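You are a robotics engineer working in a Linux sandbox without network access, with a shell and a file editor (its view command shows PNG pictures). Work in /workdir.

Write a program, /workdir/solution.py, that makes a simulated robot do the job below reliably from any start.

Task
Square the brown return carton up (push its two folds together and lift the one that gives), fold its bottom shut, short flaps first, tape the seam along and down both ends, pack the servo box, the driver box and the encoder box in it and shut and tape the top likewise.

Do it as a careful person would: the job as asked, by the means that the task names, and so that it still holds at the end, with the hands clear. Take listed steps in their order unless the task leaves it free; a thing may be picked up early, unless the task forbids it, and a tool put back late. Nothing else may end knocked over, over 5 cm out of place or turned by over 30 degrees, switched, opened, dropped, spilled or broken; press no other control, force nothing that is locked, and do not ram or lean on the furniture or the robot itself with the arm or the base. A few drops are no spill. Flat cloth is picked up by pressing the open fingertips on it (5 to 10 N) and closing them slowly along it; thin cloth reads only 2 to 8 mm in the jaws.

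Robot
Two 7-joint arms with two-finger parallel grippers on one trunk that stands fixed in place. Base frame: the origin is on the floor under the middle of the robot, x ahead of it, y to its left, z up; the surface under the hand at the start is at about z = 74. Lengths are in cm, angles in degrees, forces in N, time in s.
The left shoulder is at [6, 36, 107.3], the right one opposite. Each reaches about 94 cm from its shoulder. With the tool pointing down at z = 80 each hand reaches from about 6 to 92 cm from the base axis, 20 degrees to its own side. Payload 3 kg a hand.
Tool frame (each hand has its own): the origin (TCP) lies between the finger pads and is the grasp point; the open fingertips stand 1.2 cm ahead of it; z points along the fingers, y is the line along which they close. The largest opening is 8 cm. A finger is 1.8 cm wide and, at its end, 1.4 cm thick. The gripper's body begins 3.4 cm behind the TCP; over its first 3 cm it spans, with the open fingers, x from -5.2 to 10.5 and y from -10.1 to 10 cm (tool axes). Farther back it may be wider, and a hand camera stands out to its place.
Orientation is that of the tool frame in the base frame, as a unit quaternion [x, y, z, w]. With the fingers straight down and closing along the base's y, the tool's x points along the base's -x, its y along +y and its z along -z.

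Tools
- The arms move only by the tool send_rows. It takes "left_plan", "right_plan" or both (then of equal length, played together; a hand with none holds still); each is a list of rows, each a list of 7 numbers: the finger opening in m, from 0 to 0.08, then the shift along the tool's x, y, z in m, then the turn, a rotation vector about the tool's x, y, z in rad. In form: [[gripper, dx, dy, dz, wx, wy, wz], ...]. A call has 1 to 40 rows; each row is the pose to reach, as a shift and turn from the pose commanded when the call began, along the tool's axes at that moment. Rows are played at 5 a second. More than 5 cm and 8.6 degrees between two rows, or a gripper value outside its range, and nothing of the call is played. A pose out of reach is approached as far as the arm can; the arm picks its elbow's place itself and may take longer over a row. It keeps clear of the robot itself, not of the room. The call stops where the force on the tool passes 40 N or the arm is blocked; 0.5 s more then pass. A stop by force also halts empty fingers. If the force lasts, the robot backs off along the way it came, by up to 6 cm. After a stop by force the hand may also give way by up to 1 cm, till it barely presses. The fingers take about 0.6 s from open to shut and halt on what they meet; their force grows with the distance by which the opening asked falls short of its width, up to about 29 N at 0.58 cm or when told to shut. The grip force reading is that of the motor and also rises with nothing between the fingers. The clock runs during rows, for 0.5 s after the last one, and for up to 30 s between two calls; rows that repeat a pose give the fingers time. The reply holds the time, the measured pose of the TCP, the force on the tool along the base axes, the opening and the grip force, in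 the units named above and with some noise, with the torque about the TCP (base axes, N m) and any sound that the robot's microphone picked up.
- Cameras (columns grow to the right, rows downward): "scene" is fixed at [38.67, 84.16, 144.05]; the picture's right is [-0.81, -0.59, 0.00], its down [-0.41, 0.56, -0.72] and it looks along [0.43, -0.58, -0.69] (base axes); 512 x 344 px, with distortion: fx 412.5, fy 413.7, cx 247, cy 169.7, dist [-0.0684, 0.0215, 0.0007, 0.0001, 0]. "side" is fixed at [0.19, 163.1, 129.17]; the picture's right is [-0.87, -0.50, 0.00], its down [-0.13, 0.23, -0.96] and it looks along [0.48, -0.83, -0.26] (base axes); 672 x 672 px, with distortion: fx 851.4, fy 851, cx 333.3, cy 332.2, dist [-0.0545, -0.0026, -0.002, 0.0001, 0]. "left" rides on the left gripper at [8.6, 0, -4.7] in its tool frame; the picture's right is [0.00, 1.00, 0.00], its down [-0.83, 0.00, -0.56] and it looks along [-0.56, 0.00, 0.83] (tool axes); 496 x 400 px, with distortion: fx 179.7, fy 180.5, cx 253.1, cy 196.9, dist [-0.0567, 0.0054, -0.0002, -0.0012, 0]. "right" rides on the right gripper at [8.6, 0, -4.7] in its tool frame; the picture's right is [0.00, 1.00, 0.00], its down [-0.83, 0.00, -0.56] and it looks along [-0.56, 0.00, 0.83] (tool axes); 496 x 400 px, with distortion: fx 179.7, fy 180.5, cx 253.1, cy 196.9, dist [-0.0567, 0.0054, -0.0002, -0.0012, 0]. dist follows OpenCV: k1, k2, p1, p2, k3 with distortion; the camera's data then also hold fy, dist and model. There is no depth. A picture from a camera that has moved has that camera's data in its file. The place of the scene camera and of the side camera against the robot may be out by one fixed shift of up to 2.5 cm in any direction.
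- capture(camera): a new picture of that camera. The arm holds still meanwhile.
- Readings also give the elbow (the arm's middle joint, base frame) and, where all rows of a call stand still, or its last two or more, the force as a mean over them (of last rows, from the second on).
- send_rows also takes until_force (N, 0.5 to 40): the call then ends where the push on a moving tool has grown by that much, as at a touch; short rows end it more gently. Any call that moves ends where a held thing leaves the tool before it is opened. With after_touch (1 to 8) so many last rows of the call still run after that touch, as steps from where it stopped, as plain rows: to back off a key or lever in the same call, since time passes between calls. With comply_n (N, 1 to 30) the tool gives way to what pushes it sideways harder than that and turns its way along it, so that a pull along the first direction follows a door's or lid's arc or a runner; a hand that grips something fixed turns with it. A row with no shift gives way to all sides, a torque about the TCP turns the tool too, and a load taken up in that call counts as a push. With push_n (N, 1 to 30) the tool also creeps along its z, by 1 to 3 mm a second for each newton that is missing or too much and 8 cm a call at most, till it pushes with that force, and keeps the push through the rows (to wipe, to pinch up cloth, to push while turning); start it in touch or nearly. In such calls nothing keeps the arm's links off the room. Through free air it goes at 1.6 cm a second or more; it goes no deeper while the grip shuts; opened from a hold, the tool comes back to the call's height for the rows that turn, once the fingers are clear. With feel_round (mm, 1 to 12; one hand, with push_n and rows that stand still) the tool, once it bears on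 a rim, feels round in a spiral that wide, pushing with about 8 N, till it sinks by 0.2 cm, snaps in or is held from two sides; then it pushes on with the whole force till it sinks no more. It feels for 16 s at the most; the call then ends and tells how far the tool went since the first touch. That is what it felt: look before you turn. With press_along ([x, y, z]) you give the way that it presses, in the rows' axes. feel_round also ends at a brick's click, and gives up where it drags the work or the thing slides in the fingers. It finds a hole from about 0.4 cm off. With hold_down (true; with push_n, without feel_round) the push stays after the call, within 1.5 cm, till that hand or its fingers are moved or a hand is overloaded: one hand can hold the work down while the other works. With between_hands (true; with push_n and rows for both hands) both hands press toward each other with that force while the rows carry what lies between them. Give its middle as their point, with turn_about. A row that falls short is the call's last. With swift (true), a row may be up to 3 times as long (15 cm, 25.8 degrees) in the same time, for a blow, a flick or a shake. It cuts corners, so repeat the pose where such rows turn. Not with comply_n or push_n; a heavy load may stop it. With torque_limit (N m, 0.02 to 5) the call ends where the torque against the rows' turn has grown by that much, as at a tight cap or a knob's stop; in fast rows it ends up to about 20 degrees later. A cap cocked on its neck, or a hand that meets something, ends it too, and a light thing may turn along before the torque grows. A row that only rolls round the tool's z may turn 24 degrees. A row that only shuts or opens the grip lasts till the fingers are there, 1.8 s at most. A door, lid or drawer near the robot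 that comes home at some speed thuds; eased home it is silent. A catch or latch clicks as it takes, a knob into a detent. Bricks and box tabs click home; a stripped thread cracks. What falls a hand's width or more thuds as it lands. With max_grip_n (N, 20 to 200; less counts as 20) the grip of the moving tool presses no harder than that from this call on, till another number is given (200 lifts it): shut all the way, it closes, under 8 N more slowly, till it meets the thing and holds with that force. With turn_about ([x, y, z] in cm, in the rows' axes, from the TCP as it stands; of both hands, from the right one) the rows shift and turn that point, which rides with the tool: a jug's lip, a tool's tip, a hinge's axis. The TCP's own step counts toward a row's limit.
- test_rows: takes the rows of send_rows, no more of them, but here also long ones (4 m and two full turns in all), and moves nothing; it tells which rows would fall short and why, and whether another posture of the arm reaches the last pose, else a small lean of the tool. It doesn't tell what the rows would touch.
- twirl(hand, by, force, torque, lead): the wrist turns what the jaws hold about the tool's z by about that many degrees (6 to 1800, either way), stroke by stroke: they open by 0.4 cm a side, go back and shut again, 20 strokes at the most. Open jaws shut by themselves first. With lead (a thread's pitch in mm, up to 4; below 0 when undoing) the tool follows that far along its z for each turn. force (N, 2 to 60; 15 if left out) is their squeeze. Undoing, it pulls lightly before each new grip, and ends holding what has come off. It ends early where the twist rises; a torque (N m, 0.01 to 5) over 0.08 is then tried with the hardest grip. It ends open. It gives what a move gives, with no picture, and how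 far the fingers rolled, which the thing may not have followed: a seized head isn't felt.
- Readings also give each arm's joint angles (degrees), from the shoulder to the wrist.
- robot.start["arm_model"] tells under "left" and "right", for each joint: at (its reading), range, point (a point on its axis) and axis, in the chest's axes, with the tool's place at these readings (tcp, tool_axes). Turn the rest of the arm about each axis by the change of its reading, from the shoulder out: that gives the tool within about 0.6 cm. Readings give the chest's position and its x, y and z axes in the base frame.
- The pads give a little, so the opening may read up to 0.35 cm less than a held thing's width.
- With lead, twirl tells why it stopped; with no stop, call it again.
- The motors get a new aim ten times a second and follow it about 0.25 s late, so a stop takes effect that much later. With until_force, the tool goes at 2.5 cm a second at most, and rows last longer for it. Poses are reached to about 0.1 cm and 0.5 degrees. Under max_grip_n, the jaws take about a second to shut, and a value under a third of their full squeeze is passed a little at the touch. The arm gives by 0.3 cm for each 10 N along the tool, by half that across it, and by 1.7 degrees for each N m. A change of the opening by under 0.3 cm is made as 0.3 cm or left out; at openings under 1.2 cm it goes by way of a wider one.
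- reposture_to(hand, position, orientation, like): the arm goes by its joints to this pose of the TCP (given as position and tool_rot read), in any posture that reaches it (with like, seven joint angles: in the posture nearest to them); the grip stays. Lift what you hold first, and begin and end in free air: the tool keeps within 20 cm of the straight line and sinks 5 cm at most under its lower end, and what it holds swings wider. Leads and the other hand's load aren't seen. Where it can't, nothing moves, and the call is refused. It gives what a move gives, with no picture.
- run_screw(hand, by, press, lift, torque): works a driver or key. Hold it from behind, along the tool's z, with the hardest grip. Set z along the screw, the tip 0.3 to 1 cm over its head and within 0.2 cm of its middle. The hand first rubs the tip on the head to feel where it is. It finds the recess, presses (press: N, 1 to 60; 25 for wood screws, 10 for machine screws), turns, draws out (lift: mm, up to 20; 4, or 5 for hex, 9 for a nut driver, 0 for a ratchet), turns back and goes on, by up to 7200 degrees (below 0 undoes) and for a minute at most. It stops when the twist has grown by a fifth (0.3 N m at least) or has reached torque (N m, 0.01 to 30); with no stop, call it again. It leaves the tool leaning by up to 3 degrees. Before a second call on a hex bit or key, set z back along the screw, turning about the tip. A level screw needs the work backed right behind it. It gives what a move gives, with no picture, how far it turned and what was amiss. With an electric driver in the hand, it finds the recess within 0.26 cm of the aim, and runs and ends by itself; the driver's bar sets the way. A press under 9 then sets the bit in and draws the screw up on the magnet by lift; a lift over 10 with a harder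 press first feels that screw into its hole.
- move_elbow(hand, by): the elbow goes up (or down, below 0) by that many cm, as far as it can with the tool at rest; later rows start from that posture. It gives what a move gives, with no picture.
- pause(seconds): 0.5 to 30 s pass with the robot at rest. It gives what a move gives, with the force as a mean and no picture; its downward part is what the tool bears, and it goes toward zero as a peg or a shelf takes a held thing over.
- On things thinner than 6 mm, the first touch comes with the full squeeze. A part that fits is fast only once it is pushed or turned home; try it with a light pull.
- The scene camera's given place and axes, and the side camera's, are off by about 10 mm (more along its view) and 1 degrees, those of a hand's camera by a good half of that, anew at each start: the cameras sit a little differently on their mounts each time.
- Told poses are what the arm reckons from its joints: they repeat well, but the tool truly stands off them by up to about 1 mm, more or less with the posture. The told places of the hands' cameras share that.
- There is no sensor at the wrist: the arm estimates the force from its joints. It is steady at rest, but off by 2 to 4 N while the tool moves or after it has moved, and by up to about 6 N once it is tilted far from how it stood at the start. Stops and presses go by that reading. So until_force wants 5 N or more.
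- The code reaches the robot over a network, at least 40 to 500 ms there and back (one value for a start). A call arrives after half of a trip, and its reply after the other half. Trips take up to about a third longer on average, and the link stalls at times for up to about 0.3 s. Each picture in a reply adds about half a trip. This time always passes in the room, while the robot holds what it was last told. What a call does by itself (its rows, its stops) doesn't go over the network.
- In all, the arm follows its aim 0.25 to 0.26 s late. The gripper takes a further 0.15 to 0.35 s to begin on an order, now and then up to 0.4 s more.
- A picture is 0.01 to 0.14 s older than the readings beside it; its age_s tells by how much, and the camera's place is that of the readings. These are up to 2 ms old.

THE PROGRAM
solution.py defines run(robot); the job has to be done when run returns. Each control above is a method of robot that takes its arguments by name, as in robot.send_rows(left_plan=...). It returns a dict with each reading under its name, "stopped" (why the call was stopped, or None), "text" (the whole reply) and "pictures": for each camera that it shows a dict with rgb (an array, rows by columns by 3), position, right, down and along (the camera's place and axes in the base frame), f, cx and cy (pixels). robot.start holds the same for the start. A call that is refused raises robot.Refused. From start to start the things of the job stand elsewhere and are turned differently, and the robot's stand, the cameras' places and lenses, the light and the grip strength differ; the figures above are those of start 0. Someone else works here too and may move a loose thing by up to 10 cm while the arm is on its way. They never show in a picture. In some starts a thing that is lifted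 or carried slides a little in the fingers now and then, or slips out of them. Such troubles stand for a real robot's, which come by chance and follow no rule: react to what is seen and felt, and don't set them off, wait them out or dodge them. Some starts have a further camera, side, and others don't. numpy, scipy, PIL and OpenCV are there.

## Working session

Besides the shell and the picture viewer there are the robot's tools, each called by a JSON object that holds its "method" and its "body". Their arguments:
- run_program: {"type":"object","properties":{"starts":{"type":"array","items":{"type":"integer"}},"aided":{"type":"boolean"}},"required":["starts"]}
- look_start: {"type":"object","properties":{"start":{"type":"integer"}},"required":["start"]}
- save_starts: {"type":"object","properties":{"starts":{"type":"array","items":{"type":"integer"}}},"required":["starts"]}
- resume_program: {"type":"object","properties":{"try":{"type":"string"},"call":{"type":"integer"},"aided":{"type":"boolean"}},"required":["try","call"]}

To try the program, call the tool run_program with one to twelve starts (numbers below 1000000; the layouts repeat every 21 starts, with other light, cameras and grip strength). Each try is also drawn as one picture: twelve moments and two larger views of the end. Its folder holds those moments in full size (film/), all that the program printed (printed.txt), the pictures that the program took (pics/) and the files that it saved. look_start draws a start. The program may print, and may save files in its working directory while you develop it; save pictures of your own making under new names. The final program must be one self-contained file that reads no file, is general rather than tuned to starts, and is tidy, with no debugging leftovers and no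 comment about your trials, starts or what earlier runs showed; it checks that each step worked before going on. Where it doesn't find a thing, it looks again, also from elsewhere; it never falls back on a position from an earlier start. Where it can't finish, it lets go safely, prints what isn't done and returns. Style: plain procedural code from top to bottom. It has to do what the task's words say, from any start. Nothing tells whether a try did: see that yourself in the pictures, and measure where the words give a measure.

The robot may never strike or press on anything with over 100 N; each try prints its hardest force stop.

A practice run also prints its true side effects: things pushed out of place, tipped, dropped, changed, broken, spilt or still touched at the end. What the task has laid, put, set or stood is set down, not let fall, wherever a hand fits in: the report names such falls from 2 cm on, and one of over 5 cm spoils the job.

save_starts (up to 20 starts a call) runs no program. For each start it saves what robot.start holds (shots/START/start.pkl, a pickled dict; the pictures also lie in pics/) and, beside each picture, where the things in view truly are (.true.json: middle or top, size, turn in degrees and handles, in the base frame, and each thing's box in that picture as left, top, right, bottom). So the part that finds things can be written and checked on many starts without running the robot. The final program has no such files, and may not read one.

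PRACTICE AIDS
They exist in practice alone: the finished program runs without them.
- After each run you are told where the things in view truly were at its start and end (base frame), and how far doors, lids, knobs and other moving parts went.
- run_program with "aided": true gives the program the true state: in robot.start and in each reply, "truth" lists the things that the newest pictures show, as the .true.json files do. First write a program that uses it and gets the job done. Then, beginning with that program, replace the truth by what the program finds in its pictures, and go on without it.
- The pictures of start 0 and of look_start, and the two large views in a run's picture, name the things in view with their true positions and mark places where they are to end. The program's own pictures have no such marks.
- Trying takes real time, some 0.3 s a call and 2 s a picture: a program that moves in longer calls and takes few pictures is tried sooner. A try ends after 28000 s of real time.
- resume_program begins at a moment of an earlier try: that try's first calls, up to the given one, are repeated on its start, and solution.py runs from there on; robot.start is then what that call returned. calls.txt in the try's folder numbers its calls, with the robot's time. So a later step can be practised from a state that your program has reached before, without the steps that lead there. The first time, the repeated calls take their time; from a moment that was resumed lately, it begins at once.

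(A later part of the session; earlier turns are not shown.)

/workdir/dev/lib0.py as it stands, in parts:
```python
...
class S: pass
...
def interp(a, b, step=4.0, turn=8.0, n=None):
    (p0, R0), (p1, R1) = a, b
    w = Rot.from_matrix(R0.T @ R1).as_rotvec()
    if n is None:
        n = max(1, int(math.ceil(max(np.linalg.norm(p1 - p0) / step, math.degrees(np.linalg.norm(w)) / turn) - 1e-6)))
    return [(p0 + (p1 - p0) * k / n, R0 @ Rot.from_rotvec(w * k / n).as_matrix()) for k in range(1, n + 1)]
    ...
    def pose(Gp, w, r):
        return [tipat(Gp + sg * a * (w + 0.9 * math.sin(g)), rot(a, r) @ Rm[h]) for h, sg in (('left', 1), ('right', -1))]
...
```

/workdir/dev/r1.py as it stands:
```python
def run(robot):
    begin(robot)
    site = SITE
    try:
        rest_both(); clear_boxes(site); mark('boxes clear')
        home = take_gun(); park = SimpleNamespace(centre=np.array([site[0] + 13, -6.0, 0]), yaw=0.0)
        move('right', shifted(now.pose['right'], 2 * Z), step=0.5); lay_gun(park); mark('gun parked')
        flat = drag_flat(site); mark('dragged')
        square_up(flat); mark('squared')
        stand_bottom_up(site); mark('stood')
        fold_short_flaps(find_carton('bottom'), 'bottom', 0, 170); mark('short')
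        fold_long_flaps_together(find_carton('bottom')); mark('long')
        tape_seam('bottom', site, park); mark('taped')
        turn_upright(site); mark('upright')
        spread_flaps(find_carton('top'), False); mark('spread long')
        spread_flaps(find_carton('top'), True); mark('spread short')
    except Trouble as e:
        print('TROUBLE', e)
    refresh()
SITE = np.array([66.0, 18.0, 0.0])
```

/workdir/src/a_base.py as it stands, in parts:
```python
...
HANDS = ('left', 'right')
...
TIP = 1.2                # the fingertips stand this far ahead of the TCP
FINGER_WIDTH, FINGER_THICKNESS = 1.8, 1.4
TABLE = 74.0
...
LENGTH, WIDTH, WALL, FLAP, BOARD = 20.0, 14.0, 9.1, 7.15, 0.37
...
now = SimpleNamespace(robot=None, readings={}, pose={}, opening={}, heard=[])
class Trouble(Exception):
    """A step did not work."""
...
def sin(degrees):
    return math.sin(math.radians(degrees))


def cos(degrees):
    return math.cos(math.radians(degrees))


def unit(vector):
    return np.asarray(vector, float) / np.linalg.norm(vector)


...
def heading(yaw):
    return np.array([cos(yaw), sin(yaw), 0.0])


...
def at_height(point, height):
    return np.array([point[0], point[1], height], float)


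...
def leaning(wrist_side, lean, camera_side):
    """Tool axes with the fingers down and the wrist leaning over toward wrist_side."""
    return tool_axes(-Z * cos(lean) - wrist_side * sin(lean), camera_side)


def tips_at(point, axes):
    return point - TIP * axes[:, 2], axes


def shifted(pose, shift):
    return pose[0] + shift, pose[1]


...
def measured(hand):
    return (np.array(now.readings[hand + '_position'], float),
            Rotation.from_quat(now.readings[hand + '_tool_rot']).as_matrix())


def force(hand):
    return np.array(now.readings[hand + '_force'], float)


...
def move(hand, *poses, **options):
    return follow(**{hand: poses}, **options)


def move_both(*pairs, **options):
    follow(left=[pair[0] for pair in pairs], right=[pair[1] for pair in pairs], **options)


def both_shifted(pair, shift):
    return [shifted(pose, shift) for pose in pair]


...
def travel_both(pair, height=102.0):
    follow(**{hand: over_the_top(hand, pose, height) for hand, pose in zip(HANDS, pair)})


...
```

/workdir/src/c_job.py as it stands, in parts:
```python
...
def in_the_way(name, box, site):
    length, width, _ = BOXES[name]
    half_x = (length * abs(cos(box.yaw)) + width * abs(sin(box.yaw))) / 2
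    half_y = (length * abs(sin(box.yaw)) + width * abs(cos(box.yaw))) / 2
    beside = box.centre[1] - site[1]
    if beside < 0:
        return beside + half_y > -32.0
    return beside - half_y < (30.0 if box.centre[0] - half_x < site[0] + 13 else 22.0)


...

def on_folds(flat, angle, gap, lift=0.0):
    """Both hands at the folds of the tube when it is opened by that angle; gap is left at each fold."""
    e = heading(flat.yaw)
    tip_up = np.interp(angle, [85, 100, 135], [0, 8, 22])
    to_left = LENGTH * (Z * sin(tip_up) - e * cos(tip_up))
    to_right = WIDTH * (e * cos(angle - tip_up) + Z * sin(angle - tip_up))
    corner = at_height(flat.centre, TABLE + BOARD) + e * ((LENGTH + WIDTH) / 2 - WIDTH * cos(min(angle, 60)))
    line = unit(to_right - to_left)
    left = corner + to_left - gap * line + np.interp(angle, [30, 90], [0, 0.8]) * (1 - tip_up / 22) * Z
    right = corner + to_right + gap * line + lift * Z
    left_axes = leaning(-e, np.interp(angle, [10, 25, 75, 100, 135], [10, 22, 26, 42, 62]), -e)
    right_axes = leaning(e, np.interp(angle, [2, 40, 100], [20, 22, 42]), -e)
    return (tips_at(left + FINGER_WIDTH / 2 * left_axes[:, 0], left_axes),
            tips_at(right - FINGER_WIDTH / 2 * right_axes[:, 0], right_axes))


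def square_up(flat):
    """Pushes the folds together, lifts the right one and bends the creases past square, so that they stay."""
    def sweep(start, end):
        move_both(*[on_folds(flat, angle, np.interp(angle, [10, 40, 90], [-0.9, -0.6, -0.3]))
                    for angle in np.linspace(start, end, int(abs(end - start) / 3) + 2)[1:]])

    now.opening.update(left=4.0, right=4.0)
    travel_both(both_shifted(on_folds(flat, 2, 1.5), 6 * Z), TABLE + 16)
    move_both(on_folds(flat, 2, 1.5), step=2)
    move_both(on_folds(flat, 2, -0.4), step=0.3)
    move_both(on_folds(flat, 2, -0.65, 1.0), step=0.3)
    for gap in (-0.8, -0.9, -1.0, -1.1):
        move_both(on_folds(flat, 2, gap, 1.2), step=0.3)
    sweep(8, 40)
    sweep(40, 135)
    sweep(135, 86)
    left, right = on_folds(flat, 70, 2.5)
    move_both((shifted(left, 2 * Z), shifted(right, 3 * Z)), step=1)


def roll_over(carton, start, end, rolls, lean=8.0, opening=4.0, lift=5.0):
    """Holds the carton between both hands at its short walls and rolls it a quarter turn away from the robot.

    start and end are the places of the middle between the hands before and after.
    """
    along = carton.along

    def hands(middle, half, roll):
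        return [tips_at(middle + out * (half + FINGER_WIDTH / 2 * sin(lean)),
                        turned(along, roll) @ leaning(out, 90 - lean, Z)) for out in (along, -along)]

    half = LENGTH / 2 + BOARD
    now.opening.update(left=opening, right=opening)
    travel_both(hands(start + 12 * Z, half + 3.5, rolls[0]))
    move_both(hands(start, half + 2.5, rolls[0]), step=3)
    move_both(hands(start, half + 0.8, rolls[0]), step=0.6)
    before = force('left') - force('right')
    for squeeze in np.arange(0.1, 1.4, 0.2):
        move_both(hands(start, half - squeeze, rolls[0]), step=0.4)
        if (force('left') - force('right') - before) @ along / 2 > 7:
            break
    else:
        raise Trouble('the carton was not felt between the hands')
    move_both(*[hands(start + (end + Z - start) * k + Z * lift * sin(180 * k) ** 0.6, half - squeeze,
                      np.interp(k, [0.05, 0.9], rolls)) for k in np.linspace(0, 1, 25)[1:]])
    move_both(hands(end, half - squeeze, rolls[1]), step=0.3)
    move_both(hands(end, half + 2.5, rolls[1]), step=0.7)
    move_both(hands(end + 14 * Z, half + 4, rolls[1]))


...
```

{"method": "resume_program", "body": {"try": "037_start6", "call": 36, "aided": true}}

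```text
start 6: the program ran to its end; ended at 249 s after 113 calls; force stops 0; side effects: none; picture: runs/039_start6/film.png
truly, at the start (base frame, cm): brown return carton middle [73.8, 34.0, 74.2], turned -99.0 degrees; servo box middle [65.6, 67.5, 76.1], turned 174.0 degrees; brown return carton inside top [69.9, 34.6, 81.3], turned -99.0 degrees; driver box middle [84.7, 67.3, 75.5], turned -116.0 degrees; encoder box middle [74.3, -18.6, 75.7], turned 60.0 degrees; brown return carton right bottom flap middle [63.5, 18.5, 74.4], turned to -0.0 degrees (shut 90.0, open 0.0); brown return carton back bottom flap middle [63.5, 21.5, 75.1], turned to 0.0 degrees (shut 90.0, open 0.0); brown return carton back wall middle [71.6, 20.2, 75.1], turned to 178.0 degrees (shut 90.0, open 0.0); brown return carton back top flap middle [79.6, 18.9, 75.1], turned to 0.0 degrees (shut 90.0, open 0.0); brown return carton front bottom flap middle [65.8, 35.3, 74.2], turned to 0.0 degrees (shut 90.0, open 0.0); red tape gun middle [82.2, -1.8, 76.9], turned 3.0 degrees; brown return carton left bottom flap middle [66.6, 38.2, 74.8], turned to 0.0 degrees (shut 90.0, open 0.0)
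truly, at the end (base frame, cm): brown return carton middle [65.9, 41.9, 74.2], turned -87.0 degrees; servo box middle [65.6, 67.5, 76.1], turned 174.0 degrees; brown return carton inside top [62.0, 41.7, 81.3], turned -87.0 degrees; driver box middle [84.7, 67.3, 75.5], turned -116.0 degrees; encoder box middle [62.9, -18.4, 75.7], turned 0.0 degrees; brown return carton left wall middle [65.8, 44.9, 74.8], turned to 2.0 degrees (shut 90.0, open 0.0); brown return carton back wall middle [66.7, 27.9, 75.1], turned to 178.0 degrees (shut 90.0, open 0.0); brown return carton left bottom flap middle [58.0, 44.5, 74.8], turned to 0.0 degrees (shut 90.0, open 0.0); brown return carton left top flap middle [73.5, 45.3, 74.8], turned to 0.0 degrees (shut 90.0, open 0.0); brown return carton back bottom flap middle [58.6, 27.5, 75.0], turned to 0.1 degrees (shut 90.0, open 0.0); brown return carton back top flap middle [74.8, 28.3, 75.0], turned to 0.1 degrees (shut 90.0, open 0.0); brown return carton front bottom flap middle [57.8, 41.5, 74.2], turned to 0.0 degrees (shut 90.0, open 0.0); brown return carton front top flap middle [74.1, 42.3, 74.2], turned to 0.0 degrees (shut 90.0, open 0.0); red tape gun middle [79.1, -6.0, 76.9], turned 0.0 degrees; carton leaflet middle [104.0, 34.4, 87.3], turned -93.0 degrees
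truly, parts that move: brown return carton right bottom flap turns from 90 (shut) to 0 (open) degrees: -0 at the start, -0.1 to -0 on the way, -0.1 at the end; brown return carton back bottom flap turns from 90 (shut) to 0 (open) degrees: 0 at the start, 0 to 0.1 on the way, 0.1 at the end; brown return carton back wall turns from 90 (shut) to 0 (open) degrees: 178 at the start, 174 to 178 on the way, 178 at the end; brown return carton back top flap turns from 90 (shut) to 0 (open) degrees: 0 at the start, 0 to 0.1 on the way, 0.1 at the end; brown return carton front bottom flap turns from 90 (shut) to 0 (open) degrees: 0 at the start, 0 to 0 on the way, 0 at the end; brown return carton left bottom flap turns from 90 (shut) to 0 (open) degrees: 0 at the start, 0 to 0 on the way, 0 at the end; brown return carton left wall turns from 90 (shut) to 0 (open) degrees: 2 at the start, 2 to 6 on the way, 2 at the end; brown return carton front top flap turns from 90 (shut) to 0 (open) degrees: 0 at the start, 0 to 0 on the way, 0 at the end
(10, 0.5, 12, 0.68) dz 0.07 0.03 3/2 6/2 8/2 10/2 11/2 12/6
(10, 0.62, 12, 0.68) dz 0.05 -0.01 3/2 6/2 3/2 5/2 6/2 7/2 6/2 7/2 8/2 9/2
(10, 0.75, 12, 0.68) dz 0.05 0.18 0/2 1/2 3/2 0/2
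(4, 0.62, 12, 0.68) dz 0.07 0.09 3/2 7/2 4/2 4/2 5/2 5/2 7/2 6/2 7/2 6/2
(4, 0.48, 12, 0.68) dz 0.31 0.07 -0/2 2/2 3/2 5/2 5/2 6/2 6/2 6/2 5/2 7/2
(4, 0.35, 12, 0.68) dz 0.42 0.13 -0/2 -0/2 -0/2 0/2
(4, 0.24, 12, 0.68) dz 0.51 0.09 2/2 5/2 6/2 9/2 9/2 10/2 11/2 10/2 10/2 10/2
(6, 0.38, 6, 1.0) dz 0.44 0.15 0/2 0/2 0/2 -0/2
(6, 0.38, 6, 0.85) dz 0.38 0.13 1/2 3/2 0/2 0/2
(6, 0.38, 6, 0.65) dz 0.27 0.43 0/2 0/2 1/2 0/2
(6, 0.38, 6, 0.45) dz 0.16 0.53 1/2 1/2 1/2 0/2
(6, 0.38, 6, 0.33) dz 0.21 0.50 0/2 -0/2 -1/2 -0/2
```

View /workdir/view/a.png

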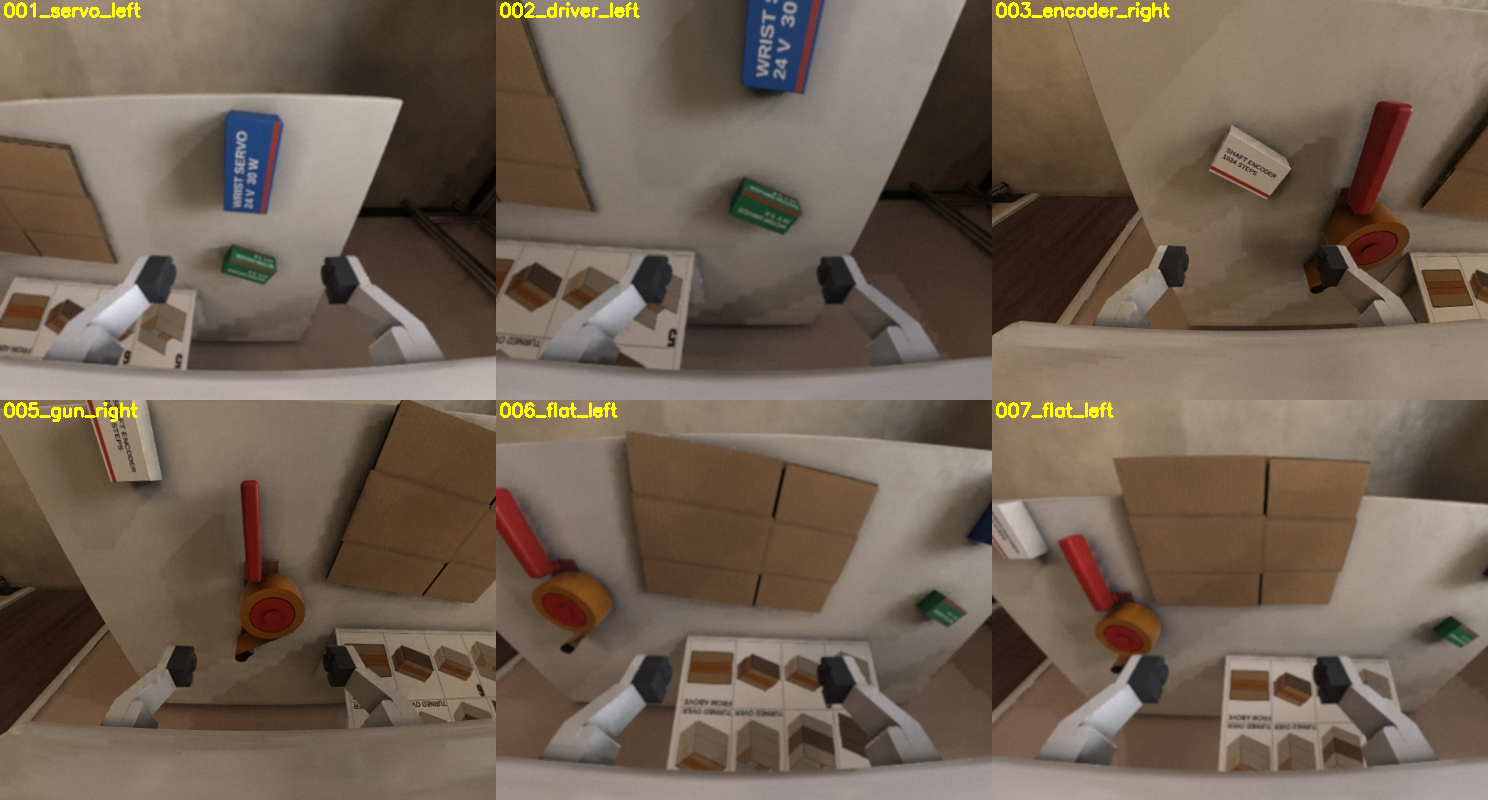

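```bash
cd /workdir/src; python3 - <<'E'
s=open('c_job.py').read()
a=s.index("def on_folds"); b=s.index("def roll_over")
s=s[:a]+'''def on_folds(flat, angle, gap, lift=0.0):
    """Both hands at the folds of the tube when it is opened by that angle; gap is left at each fold."""
    e = heading(flat.yaw)
    tip_up = np.interp(angle, [85, 100, 135], [0, 8, 22])
    to_left = LENGTH * (Z * sin(tip_up) - e * cos(tip_up))
    to_right = WIDTH * (e * cos(angle - tip_up) + Z * sin(angle - tip_up))
    corner = at_height(flat.centre, TABLE + BOARD) + e * ((LENGTH + WIDTH) / 2 - WIDTH * cos(min(angle, 60)))
    line = unit(to_right - to_left)
    left = corner + to_left - gap * line + np.interp(angle, [30, 90], [0, 0.8]) * (1 - tip_up / 22) * Z
    right = corner + to_right + gap * line + (lift - np.interp(angle, [2, 40], [0.18, 0])) * Z
    left_axes = leaning(-e, np.interp(angle, [10, 35, 75, 100, 135], [6, 22, 26, 42, 62]), -e)
    right_axes = leaning(e, np.interp(angle, [8, 40, 100], [12, 22, 42]), -e)
    return (tips_at(left + FINGER_WIDTH / 2 * left_axes[:, 0], left_axes),
            tips_at(right - FINGER_WIDTH / 2 * right_axes[:, 0], right_axes))


def feel_table(hand, pose):
    """Touches the table under that pose; tells how much higher it lies than reckoned."""
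    lowest = (pose[0] + TIP * pose[1][:, 2])[2] - FINGER_WIDTH / 2 * abs(pose[1][2, 0])
    touching = shifted(pose, (TABLE - lowest) * Z)
    move(hand, shifted(touching, 0.5 * Z), step=1.5)
    touched = move(hand, shifted(touching, -0.6 * Z), step=0.07, until_force=6)
    error = measured(hand)[0][2] - touching[0][2]
    move(hand, shifted(touching, (error + 0.3) * Z))
    if not touched or abs(error) > 0.45:
        raise Trouble('the table was not felt beside the fold')
    return error


def square_up(flat):
    """Pushes the folds together, lifts the right one and bends the creases past square, so that they stay."""
    def hands(angle, gap, lift=0.0):
        return [shifted(pose, error * Z) for pose, error in zip(on_folds(flat, angle, gap, lift), errors)]

    def sweep(start, end):
        move_both(*[hands(angle, np.interp(angle, [10, 40, 90], [-0.9, -0.6, -0.3]))
                    for angle in np.linspace(start, end, int(abs(end - start) / 3) + 2)[1:]])

    def squeeze():
        return (force('right') - force('left') - free) @ heading(flat.yaw) / 2

    now.opening.update(left=4.0, right=4.0)
    travel_both(both_shifted(on_folds(flat, 2, 1.5), 5 * Z), TABLE + 16)
    errors = [feel_table(hand, pose) for hand, pose in zip(HANDS, on_folds(flat, 2, 1.5))]
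    move_both(hands(2, 1.1), step=0.2)
    free = force('right') - force('left')
    move_both(hands(2, -0.4), hands(2, -0.6, 1.0), hands(2, -0.8, 1.2), step=0.2)
    move_both(hands(2, -1.2, 1.3), step=0.1)
    if not 4 < squeeze() < 22:
        raise Trouble('the folds did not give')
    sweep(8, 40)
    if squeeze() < 3:
        raise Trouble('a fold slipped from the fingers')
    sweep(40, 135)
    sweep(135, 86)
    left, right = hands(70, 2.5)
    move_both((shifted(left, 2 * Z), shifted(right, 3 * Z)), step=1)


'''+s[b:]
s=s.replace("return beside + half_y > -32.0","return beside + half_y > -33.5")
open('c_job.py','w').write(s)
E
cd ../dev; sed -i 's/site\[0\] + 13, -6.0/site[0] + 13, -7.5/' r1.py; ./mk r1
```

```text
(no output)
```

{"method": "run_program", "body": {"starts": [6], "aided": true}}

```text
start 6: the program ran to its end; ended at 160 s after 64 calls; force stops 0; side effects: pk carton right is still touched; pk carton left bottom is still touched; picture: runs/040_start6/film.png
truly, at the start (base frame, cm): brown return carton middle [73.8, 34.0, 74.2], turned -99.0 degrees; servo box middle [65.6, 67.5, 76.1], turned 174.0 degrees; brown return carton inside top [69.9, 34.6, 81.3], turned -99.0 degrees; driver box middle [84.7, 67.3, 75.5], turned -116.0 degrees; encoder box middle [74.3, -18.6, 75.7], turned 60.0 degrees; brown return carton right bottom flap middle [63.5, 18.5, 74.4], turned to -0.0 degrees (shut 90.0, open 0.0); brown return carton back bottom flap middle [63.5, 21.5, 75.1], turned to 0.0 degrees (shut 90.0, open 0.0); brown return carton back wall middle [71.6, 20.2, 75.1], turned to 178.0 degrees (shut 90.0, open 0.0); brown return carton back top flap middle [79.6, 18.9, 75.1], turned to 0.0 degrees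 (shut 90.0, open 0.0); brown return carton front bottom flap middle [65.8, 35.3, 74.2], turned to 0.0 degrees (shut 90.0, open 0.0); red tape gun middle [82.2, -1.8, 76.9], turned 3.0 degrees; brown return carton left bottom flap middle [66.6, 38.2, 74.8], turned to 0.0 degrees (shut 90.0, open 0.0)
truly, at the end (base frame, cm): brown return carton middle [60.4, 17.8, 95.9], turned -79.0 degrees; servo box middle [65.6, 67.5, 76.1], turned 174.0 degrees; brown return carton inside top [68.1, 18.9, 93.1], turned -79.0 degrees; driver box middle [84.7, 67.3, 75.5], turned -116.0 degrees; encoder box middle [63.0, -18.4, 75.7], turned 0.0 degrees; brown return carton right wall middle [67.2, 7.6, 91.8], turned to 85.4 degrees (shut 90.0, open 0.0); brown return carton left wall middle [63.4, 27.4, 89.4], turned to 85.4 degrees (shut 90.0, open 0.0); brown return carton left bottom flap middle [69.1, 28.5, 94.5], turned to 10.4 degrees (shut 90.0, open 0.0); brown return carton right top flap middle [61.5, 5.9, 86.7], turned to -0.0 degrees (shut 90.0, open 0.0); brown return carton right bottom flap middle [72.8, 9.2, 96.9], turned to -0.0 degrees (shut 90.0, open 0.0); brown return carton left top flap middle [57.8, 25.8, 84.3], turned to 0.0 degrees (shut 90.0, open 0.0); brown return carton back wall middle [70.1, 17.2, 85.3], turned to 94.6 degrees (shut 90.0, open 0.0); brown return carton back top flap middle [64.2, 15.5, 80.1], turned to 1.3 degrees (shut 90.0, open 0.0); brown return carton front bottom flap middle [66.3, 19.5, 101.2], turned to 0.2 degrees (shut 90.0, open 0.0); brown return carton back bottom flap middle [76.1, 19.0, 90.6], turned to -1.4 degrees (shut 90.0, open 0.0); brown return carton front top flap middle [54.5, 16.0, 90.6], turned to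 0.1 degrees (shut 90.0, open 0.0)
truly, parts that move: brown return carton right bottom flap turns from 90 (shut) to 0 (open) degrees: -0 at the start, -0 to -0 on the way, -0 at the end; brown return carton back bottom flap turns from 90 (shut) to 0 (open) degrees: 0 at the start, -1.4 to 0 on the way, -1.4 at the end; brown return carton back wall turns from 90 (shut) to 0 (open) degrees: 178 at the start, 45 to 178 on the way, 94.6 at the end; brown return carton back top flap turns from 90 (shut) to 0 (open) degrees: 0 at the start, 0 to 1.3 on the way, 1.3 at the end; brown return carton front bottom flap turns from 90 (shut) to 0 (open) degrees: 0 at the start, 0 to 0.2 on the way, 0.2 at the end; brown return carton left bottom flap turns from 90 (shut) to 0 (open) degrees: 0 at the start, 0 to 10.4 on the way, 10.4 at the end; brown return carton left wall turns from 90 (shut) to 0 (open) degrees: 2 at the start, 2 to 135 on the way, 85.4 at the end; brown return carton left top flap turns from 90 (shut) to 0 (open) degrees: 0 at the start, 0 to 0 on the way, 0 at the end
#### boxes clear (call 17, t=36) C73.8,34.0,74.2 y-99 t0 lw=2
#### gun parked (call 28, t=58) C73.8,34.0,74.2 y-99 t0 lw=2
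#### dragged (call 36, t=73) C66.2,25.2,74.2 y-90 t0 lw=2
#### squared (call 50, t=115) C66.2,17.4,74.2 y-90 t0 lw=81
TROUBLE the left hand fell short of its place
```

```bash
cd /workdir; cat src/a_base.py
```

```text
"""Squares up the return carton, tapes its bottom, packs the three boxes and tapes its top.

Lengths are in cm, angles in degrees, forces in N; places are in the base frame.
A pose is a pair: the place of the TCP and the matrix of the tool's axes.
"""
import math
from types import SimpleNamespace

import cv2
import numpy as np
from scipy.spatial.transform import Rotation

X, Y, Z = np.eye(3)
HANDS = ('left', 'right')
SIDE = {'left': 1, 'right': -1}
SHOULDER = {'left': np.array([6.0, 36.0, 107.3]), 'right': np.array([6.0, -36.0, 107.3])}
REST = {'left': np.array([50.0, 46.0, 105.0]), 'right': np.array([50.0, -18.0, 105.0])}
DOWN = np.diag([-1.0, 1.0, -1.0])
TIP = 1.2                # the fingertips stand this far ahead of the TCP
FINGER_WIDTH, FINGER_THICKNESS = 1.8, 1.4
TABLE = 74.0

# The carton: hinge to hinge, and the thickness of its board.
LENGTH, WIDTH, WALL, FLAP, BOARD = 20.0, 14.0, 9.1, 7.15, 0.37
# Height of the long flaps' hinges; those of the short flaps lie one board lower.
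RIM = {'bottom': TABLE + 16.2, 'top': TABLE + 9.85}
BOXES = {'servo box': (10.5, 5.2, 4.2), 'driver box': (8.5, 4.6, 3.0), 'encoder box': (8.0, 5.0, 3.4)}

now = SimpleNamespace(robot=None, readings={}, pose={}, opening={}, heard=[])


class Trouble(Exception):
    """A step did not work."""


# ------------------------------------------------------------------ geometry

def sin(degrees):
    return math.sin(math.radians(degrees))


def cos(degrees):
    return math.cos(math.radians(degrees))


def unit(vector):
    return np.asarray(vector, float) / np.linalg.norm(vector)


def turned(axis, degrees):
    return Rotation.from_rotvec(unit(axis) * math.radians(degrees)).as_matrix()


def heading(yaw):
    return np.array([cos(yaw), sin(yaw), 0.0])


def yaw_of(vector):
    return math.degrees(math.atan2(vector[1], vector[0]))


def wrapped(angle, period=360.0):
    return (angle + period / 2) % period - period / 2


def at_height(point, height):
    return np.array([point[0], point[1], height], float)


def tool_axes(fingers, camera_side):
    z = unit(fingers)
    x = unit(camera_side - z * (camera_side @ z))
    return np.column_stack([x, np.cross(z, x), z])


def leaning(wrist_side, lean, camera_side):
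    """Tool axes with the fingers down and the wrist leaning over toward wrist_side."""
    return tool_axes(-Z * cos(lean) - wrist_side * sin(lean), camera_side)


def tips_at(point, axes):
    return point - TIP * axes[:, 2], axes


def shifted(pose, shift):
    return pose[0] + shift, pose[1]


def lean_and_spin(hand, pose):
    """Splits the tool's turn into a lean and a spin about the vertical that the wrist can reach."""
    turn = Rotation.from_matrix(pose[1] @ DOWN)
    _, _, z, w = turn.as_quat()
    middle = yaw_of(pose[0] - SHOULDER[hand]) - 45 * SIDE[hand]
    spin = middle + wrapped(2 * math.degrees(math.atan2(z, w)) - middle)
    return (turn * Rotation.from_rotvec(-Z * math.radians(spin))).as_rotvec(), spin


def within_reach(hand, pose):
    place, axes = pose
    flange = place - 21.0 * axes[:, 2] - SHOULDER[hand]
    along = flange @ axes[:, 2]
    aside = np.linalg.norm(flange - along * axes[:, 2])
    wrist = SIDE[hand] * (lean_and_spin(hand, pose)[1] - yaw_of(flange))
    return math.hypot(aside - 8.8, along) < 69.5 and -198 < wrist < 108


# ------------------------------------------------------------------ motion

def take(reply):
    """Keeps the readings and the sounds of a reply."""
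    now.readings.update(reply)
    now.heard += [line[6:].strip() for line in reply['text'].splitlines() if line.startswith('heard:')]
    return reply


def measured(hand):
    return (np.array(now.readings[hand + '_position'], float),
            Rotation.from_quat(now.readings[hand + '_tool_rot']).as_matrix())


def force(hand):
    return np.array(now.readings[hand + '_force'], float)


def way(hand, start, end, count):
    (lean0, spin0), (lean1, spin1) = lean_and_spin(hand, start), lean_and_spin(hand, end)
    return [(start[0] + (end[0] - start[0]) * k,
             Rotation.from_rotvec(lean0 + (lean1 - lean0) * k).as_matrix()
             @ turned(Z, spin0 + (spin1 - spin0) * k) @ DOWN) for k in np.arange(1, count + 1) / count]


def rows_needed(hand, start, end, step, turn):
    (lean0, spin0), (lean1, spin1) = lean_and_spin(hand, start), lean_and_spin(hand, end)
    angle = np.linalg.norm(np.degrees(lean1 - lean0)) + abs(spin1 - spin0)
    return max(1, math.ceil(max(np.linalg.norm(end[0] - start[0]) / step, angle / turn) - 1e-6))


def follow(step=4.0, turn=8.0, until_force=None, **waypoints):
    """Moves the named hands together through their lists of poses; tells whether a touch ended it."""
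    paths = {hand: [] for hand in waypoints}
    last = dict(now.pose)
    for poses in zip(*waypoints.values()):
        goals = dict(zip(waypoints, poses))
        count = max(rows_needed(hand, last[hand], goals[hand], step, turn) for hand in goals)
        for hand in goals:
            paths[hand] += way(hand, last[hand], goals[hand], count)
        last = goals
    options = {'until_force': until_force} if until_force else {}
    for first in range(0, len(next(iter(paths.values()))), 40):
        plans = {}
        for hand, path in paths.items():
            place, axes = now.pose[hand]
            plans[hand + '_plan'] = [
                [now.opening[hand] / 100, *map(float, axes.T @ (pose[0] - place) / 100),
                 *map(float, Rotation.from_matrix(axes.T @ pose[1]).as_rotvec())] for pose in path[first:first + 40]]
            now.pose[hand] = path[first:first + 40][-1]
        stopped = take(now.robot.send_rows(**plans, **options))['stopped']
        short = [hand for hand in paths if np.linalg.norm(measured(hand)[0] - now.pose[hand][0]) > 2.0]
        if stopped or short:
            now.pose.update({hand: measured(hand) for hand in paths})
            if until_force and stopped:
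                return True
            raise Trouble(stopped or 'the %s hand fell short of its place' % short[0])
    return False


def move(hand, *poses, **options):
    return follow(**{hand: poses}, **options)


def move_both(*pairs, **options):
    follow(left=[pair[0] for pair in pairs], right=[pair[1] for pair in pairs], **options)


def both_shifted(pair, shift):
    return [shifted(pose, shift) for pose in pair]


def set_jaws(hand, opening, max_grip=200):
    now.opening[hand] = opening
    take(now.robot.send_rows(**{hand + '_plan': [[opening / 100, 0, 0, 0, 0, 0, 0]] * 2}, max_grip_n=max_grip))
    return now.readings[hand + '_opening']


def over_the_top(hand, pose, height):
    """Waypoints: straight up, across at that height or more, and down to the pose."""
    now.pose[hand] = measured(hand)
    return [(at_height(place, max(place[2], height)), axes) for place, axes in (now.pose[hand], pose)] + [pose]


def travel(hand, pose, height=102.0):
    move(hand, *over_the_top(hand, pose, height))


def travel_both(pair, height=102.0):
    follow(**{hand: over_the_top(hand, pose, height) for hand, pose in zip(HANDS, pair)})


def rest(hand):
    now.opening[hand] = 8.0
    travel(hand, (REST[hand], DOWN))


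def rest_both():
    now.opening.update(left=8.0, right=8.0)
    travel_both([(REST[hand], DOWN) for hand in HANDS])
```

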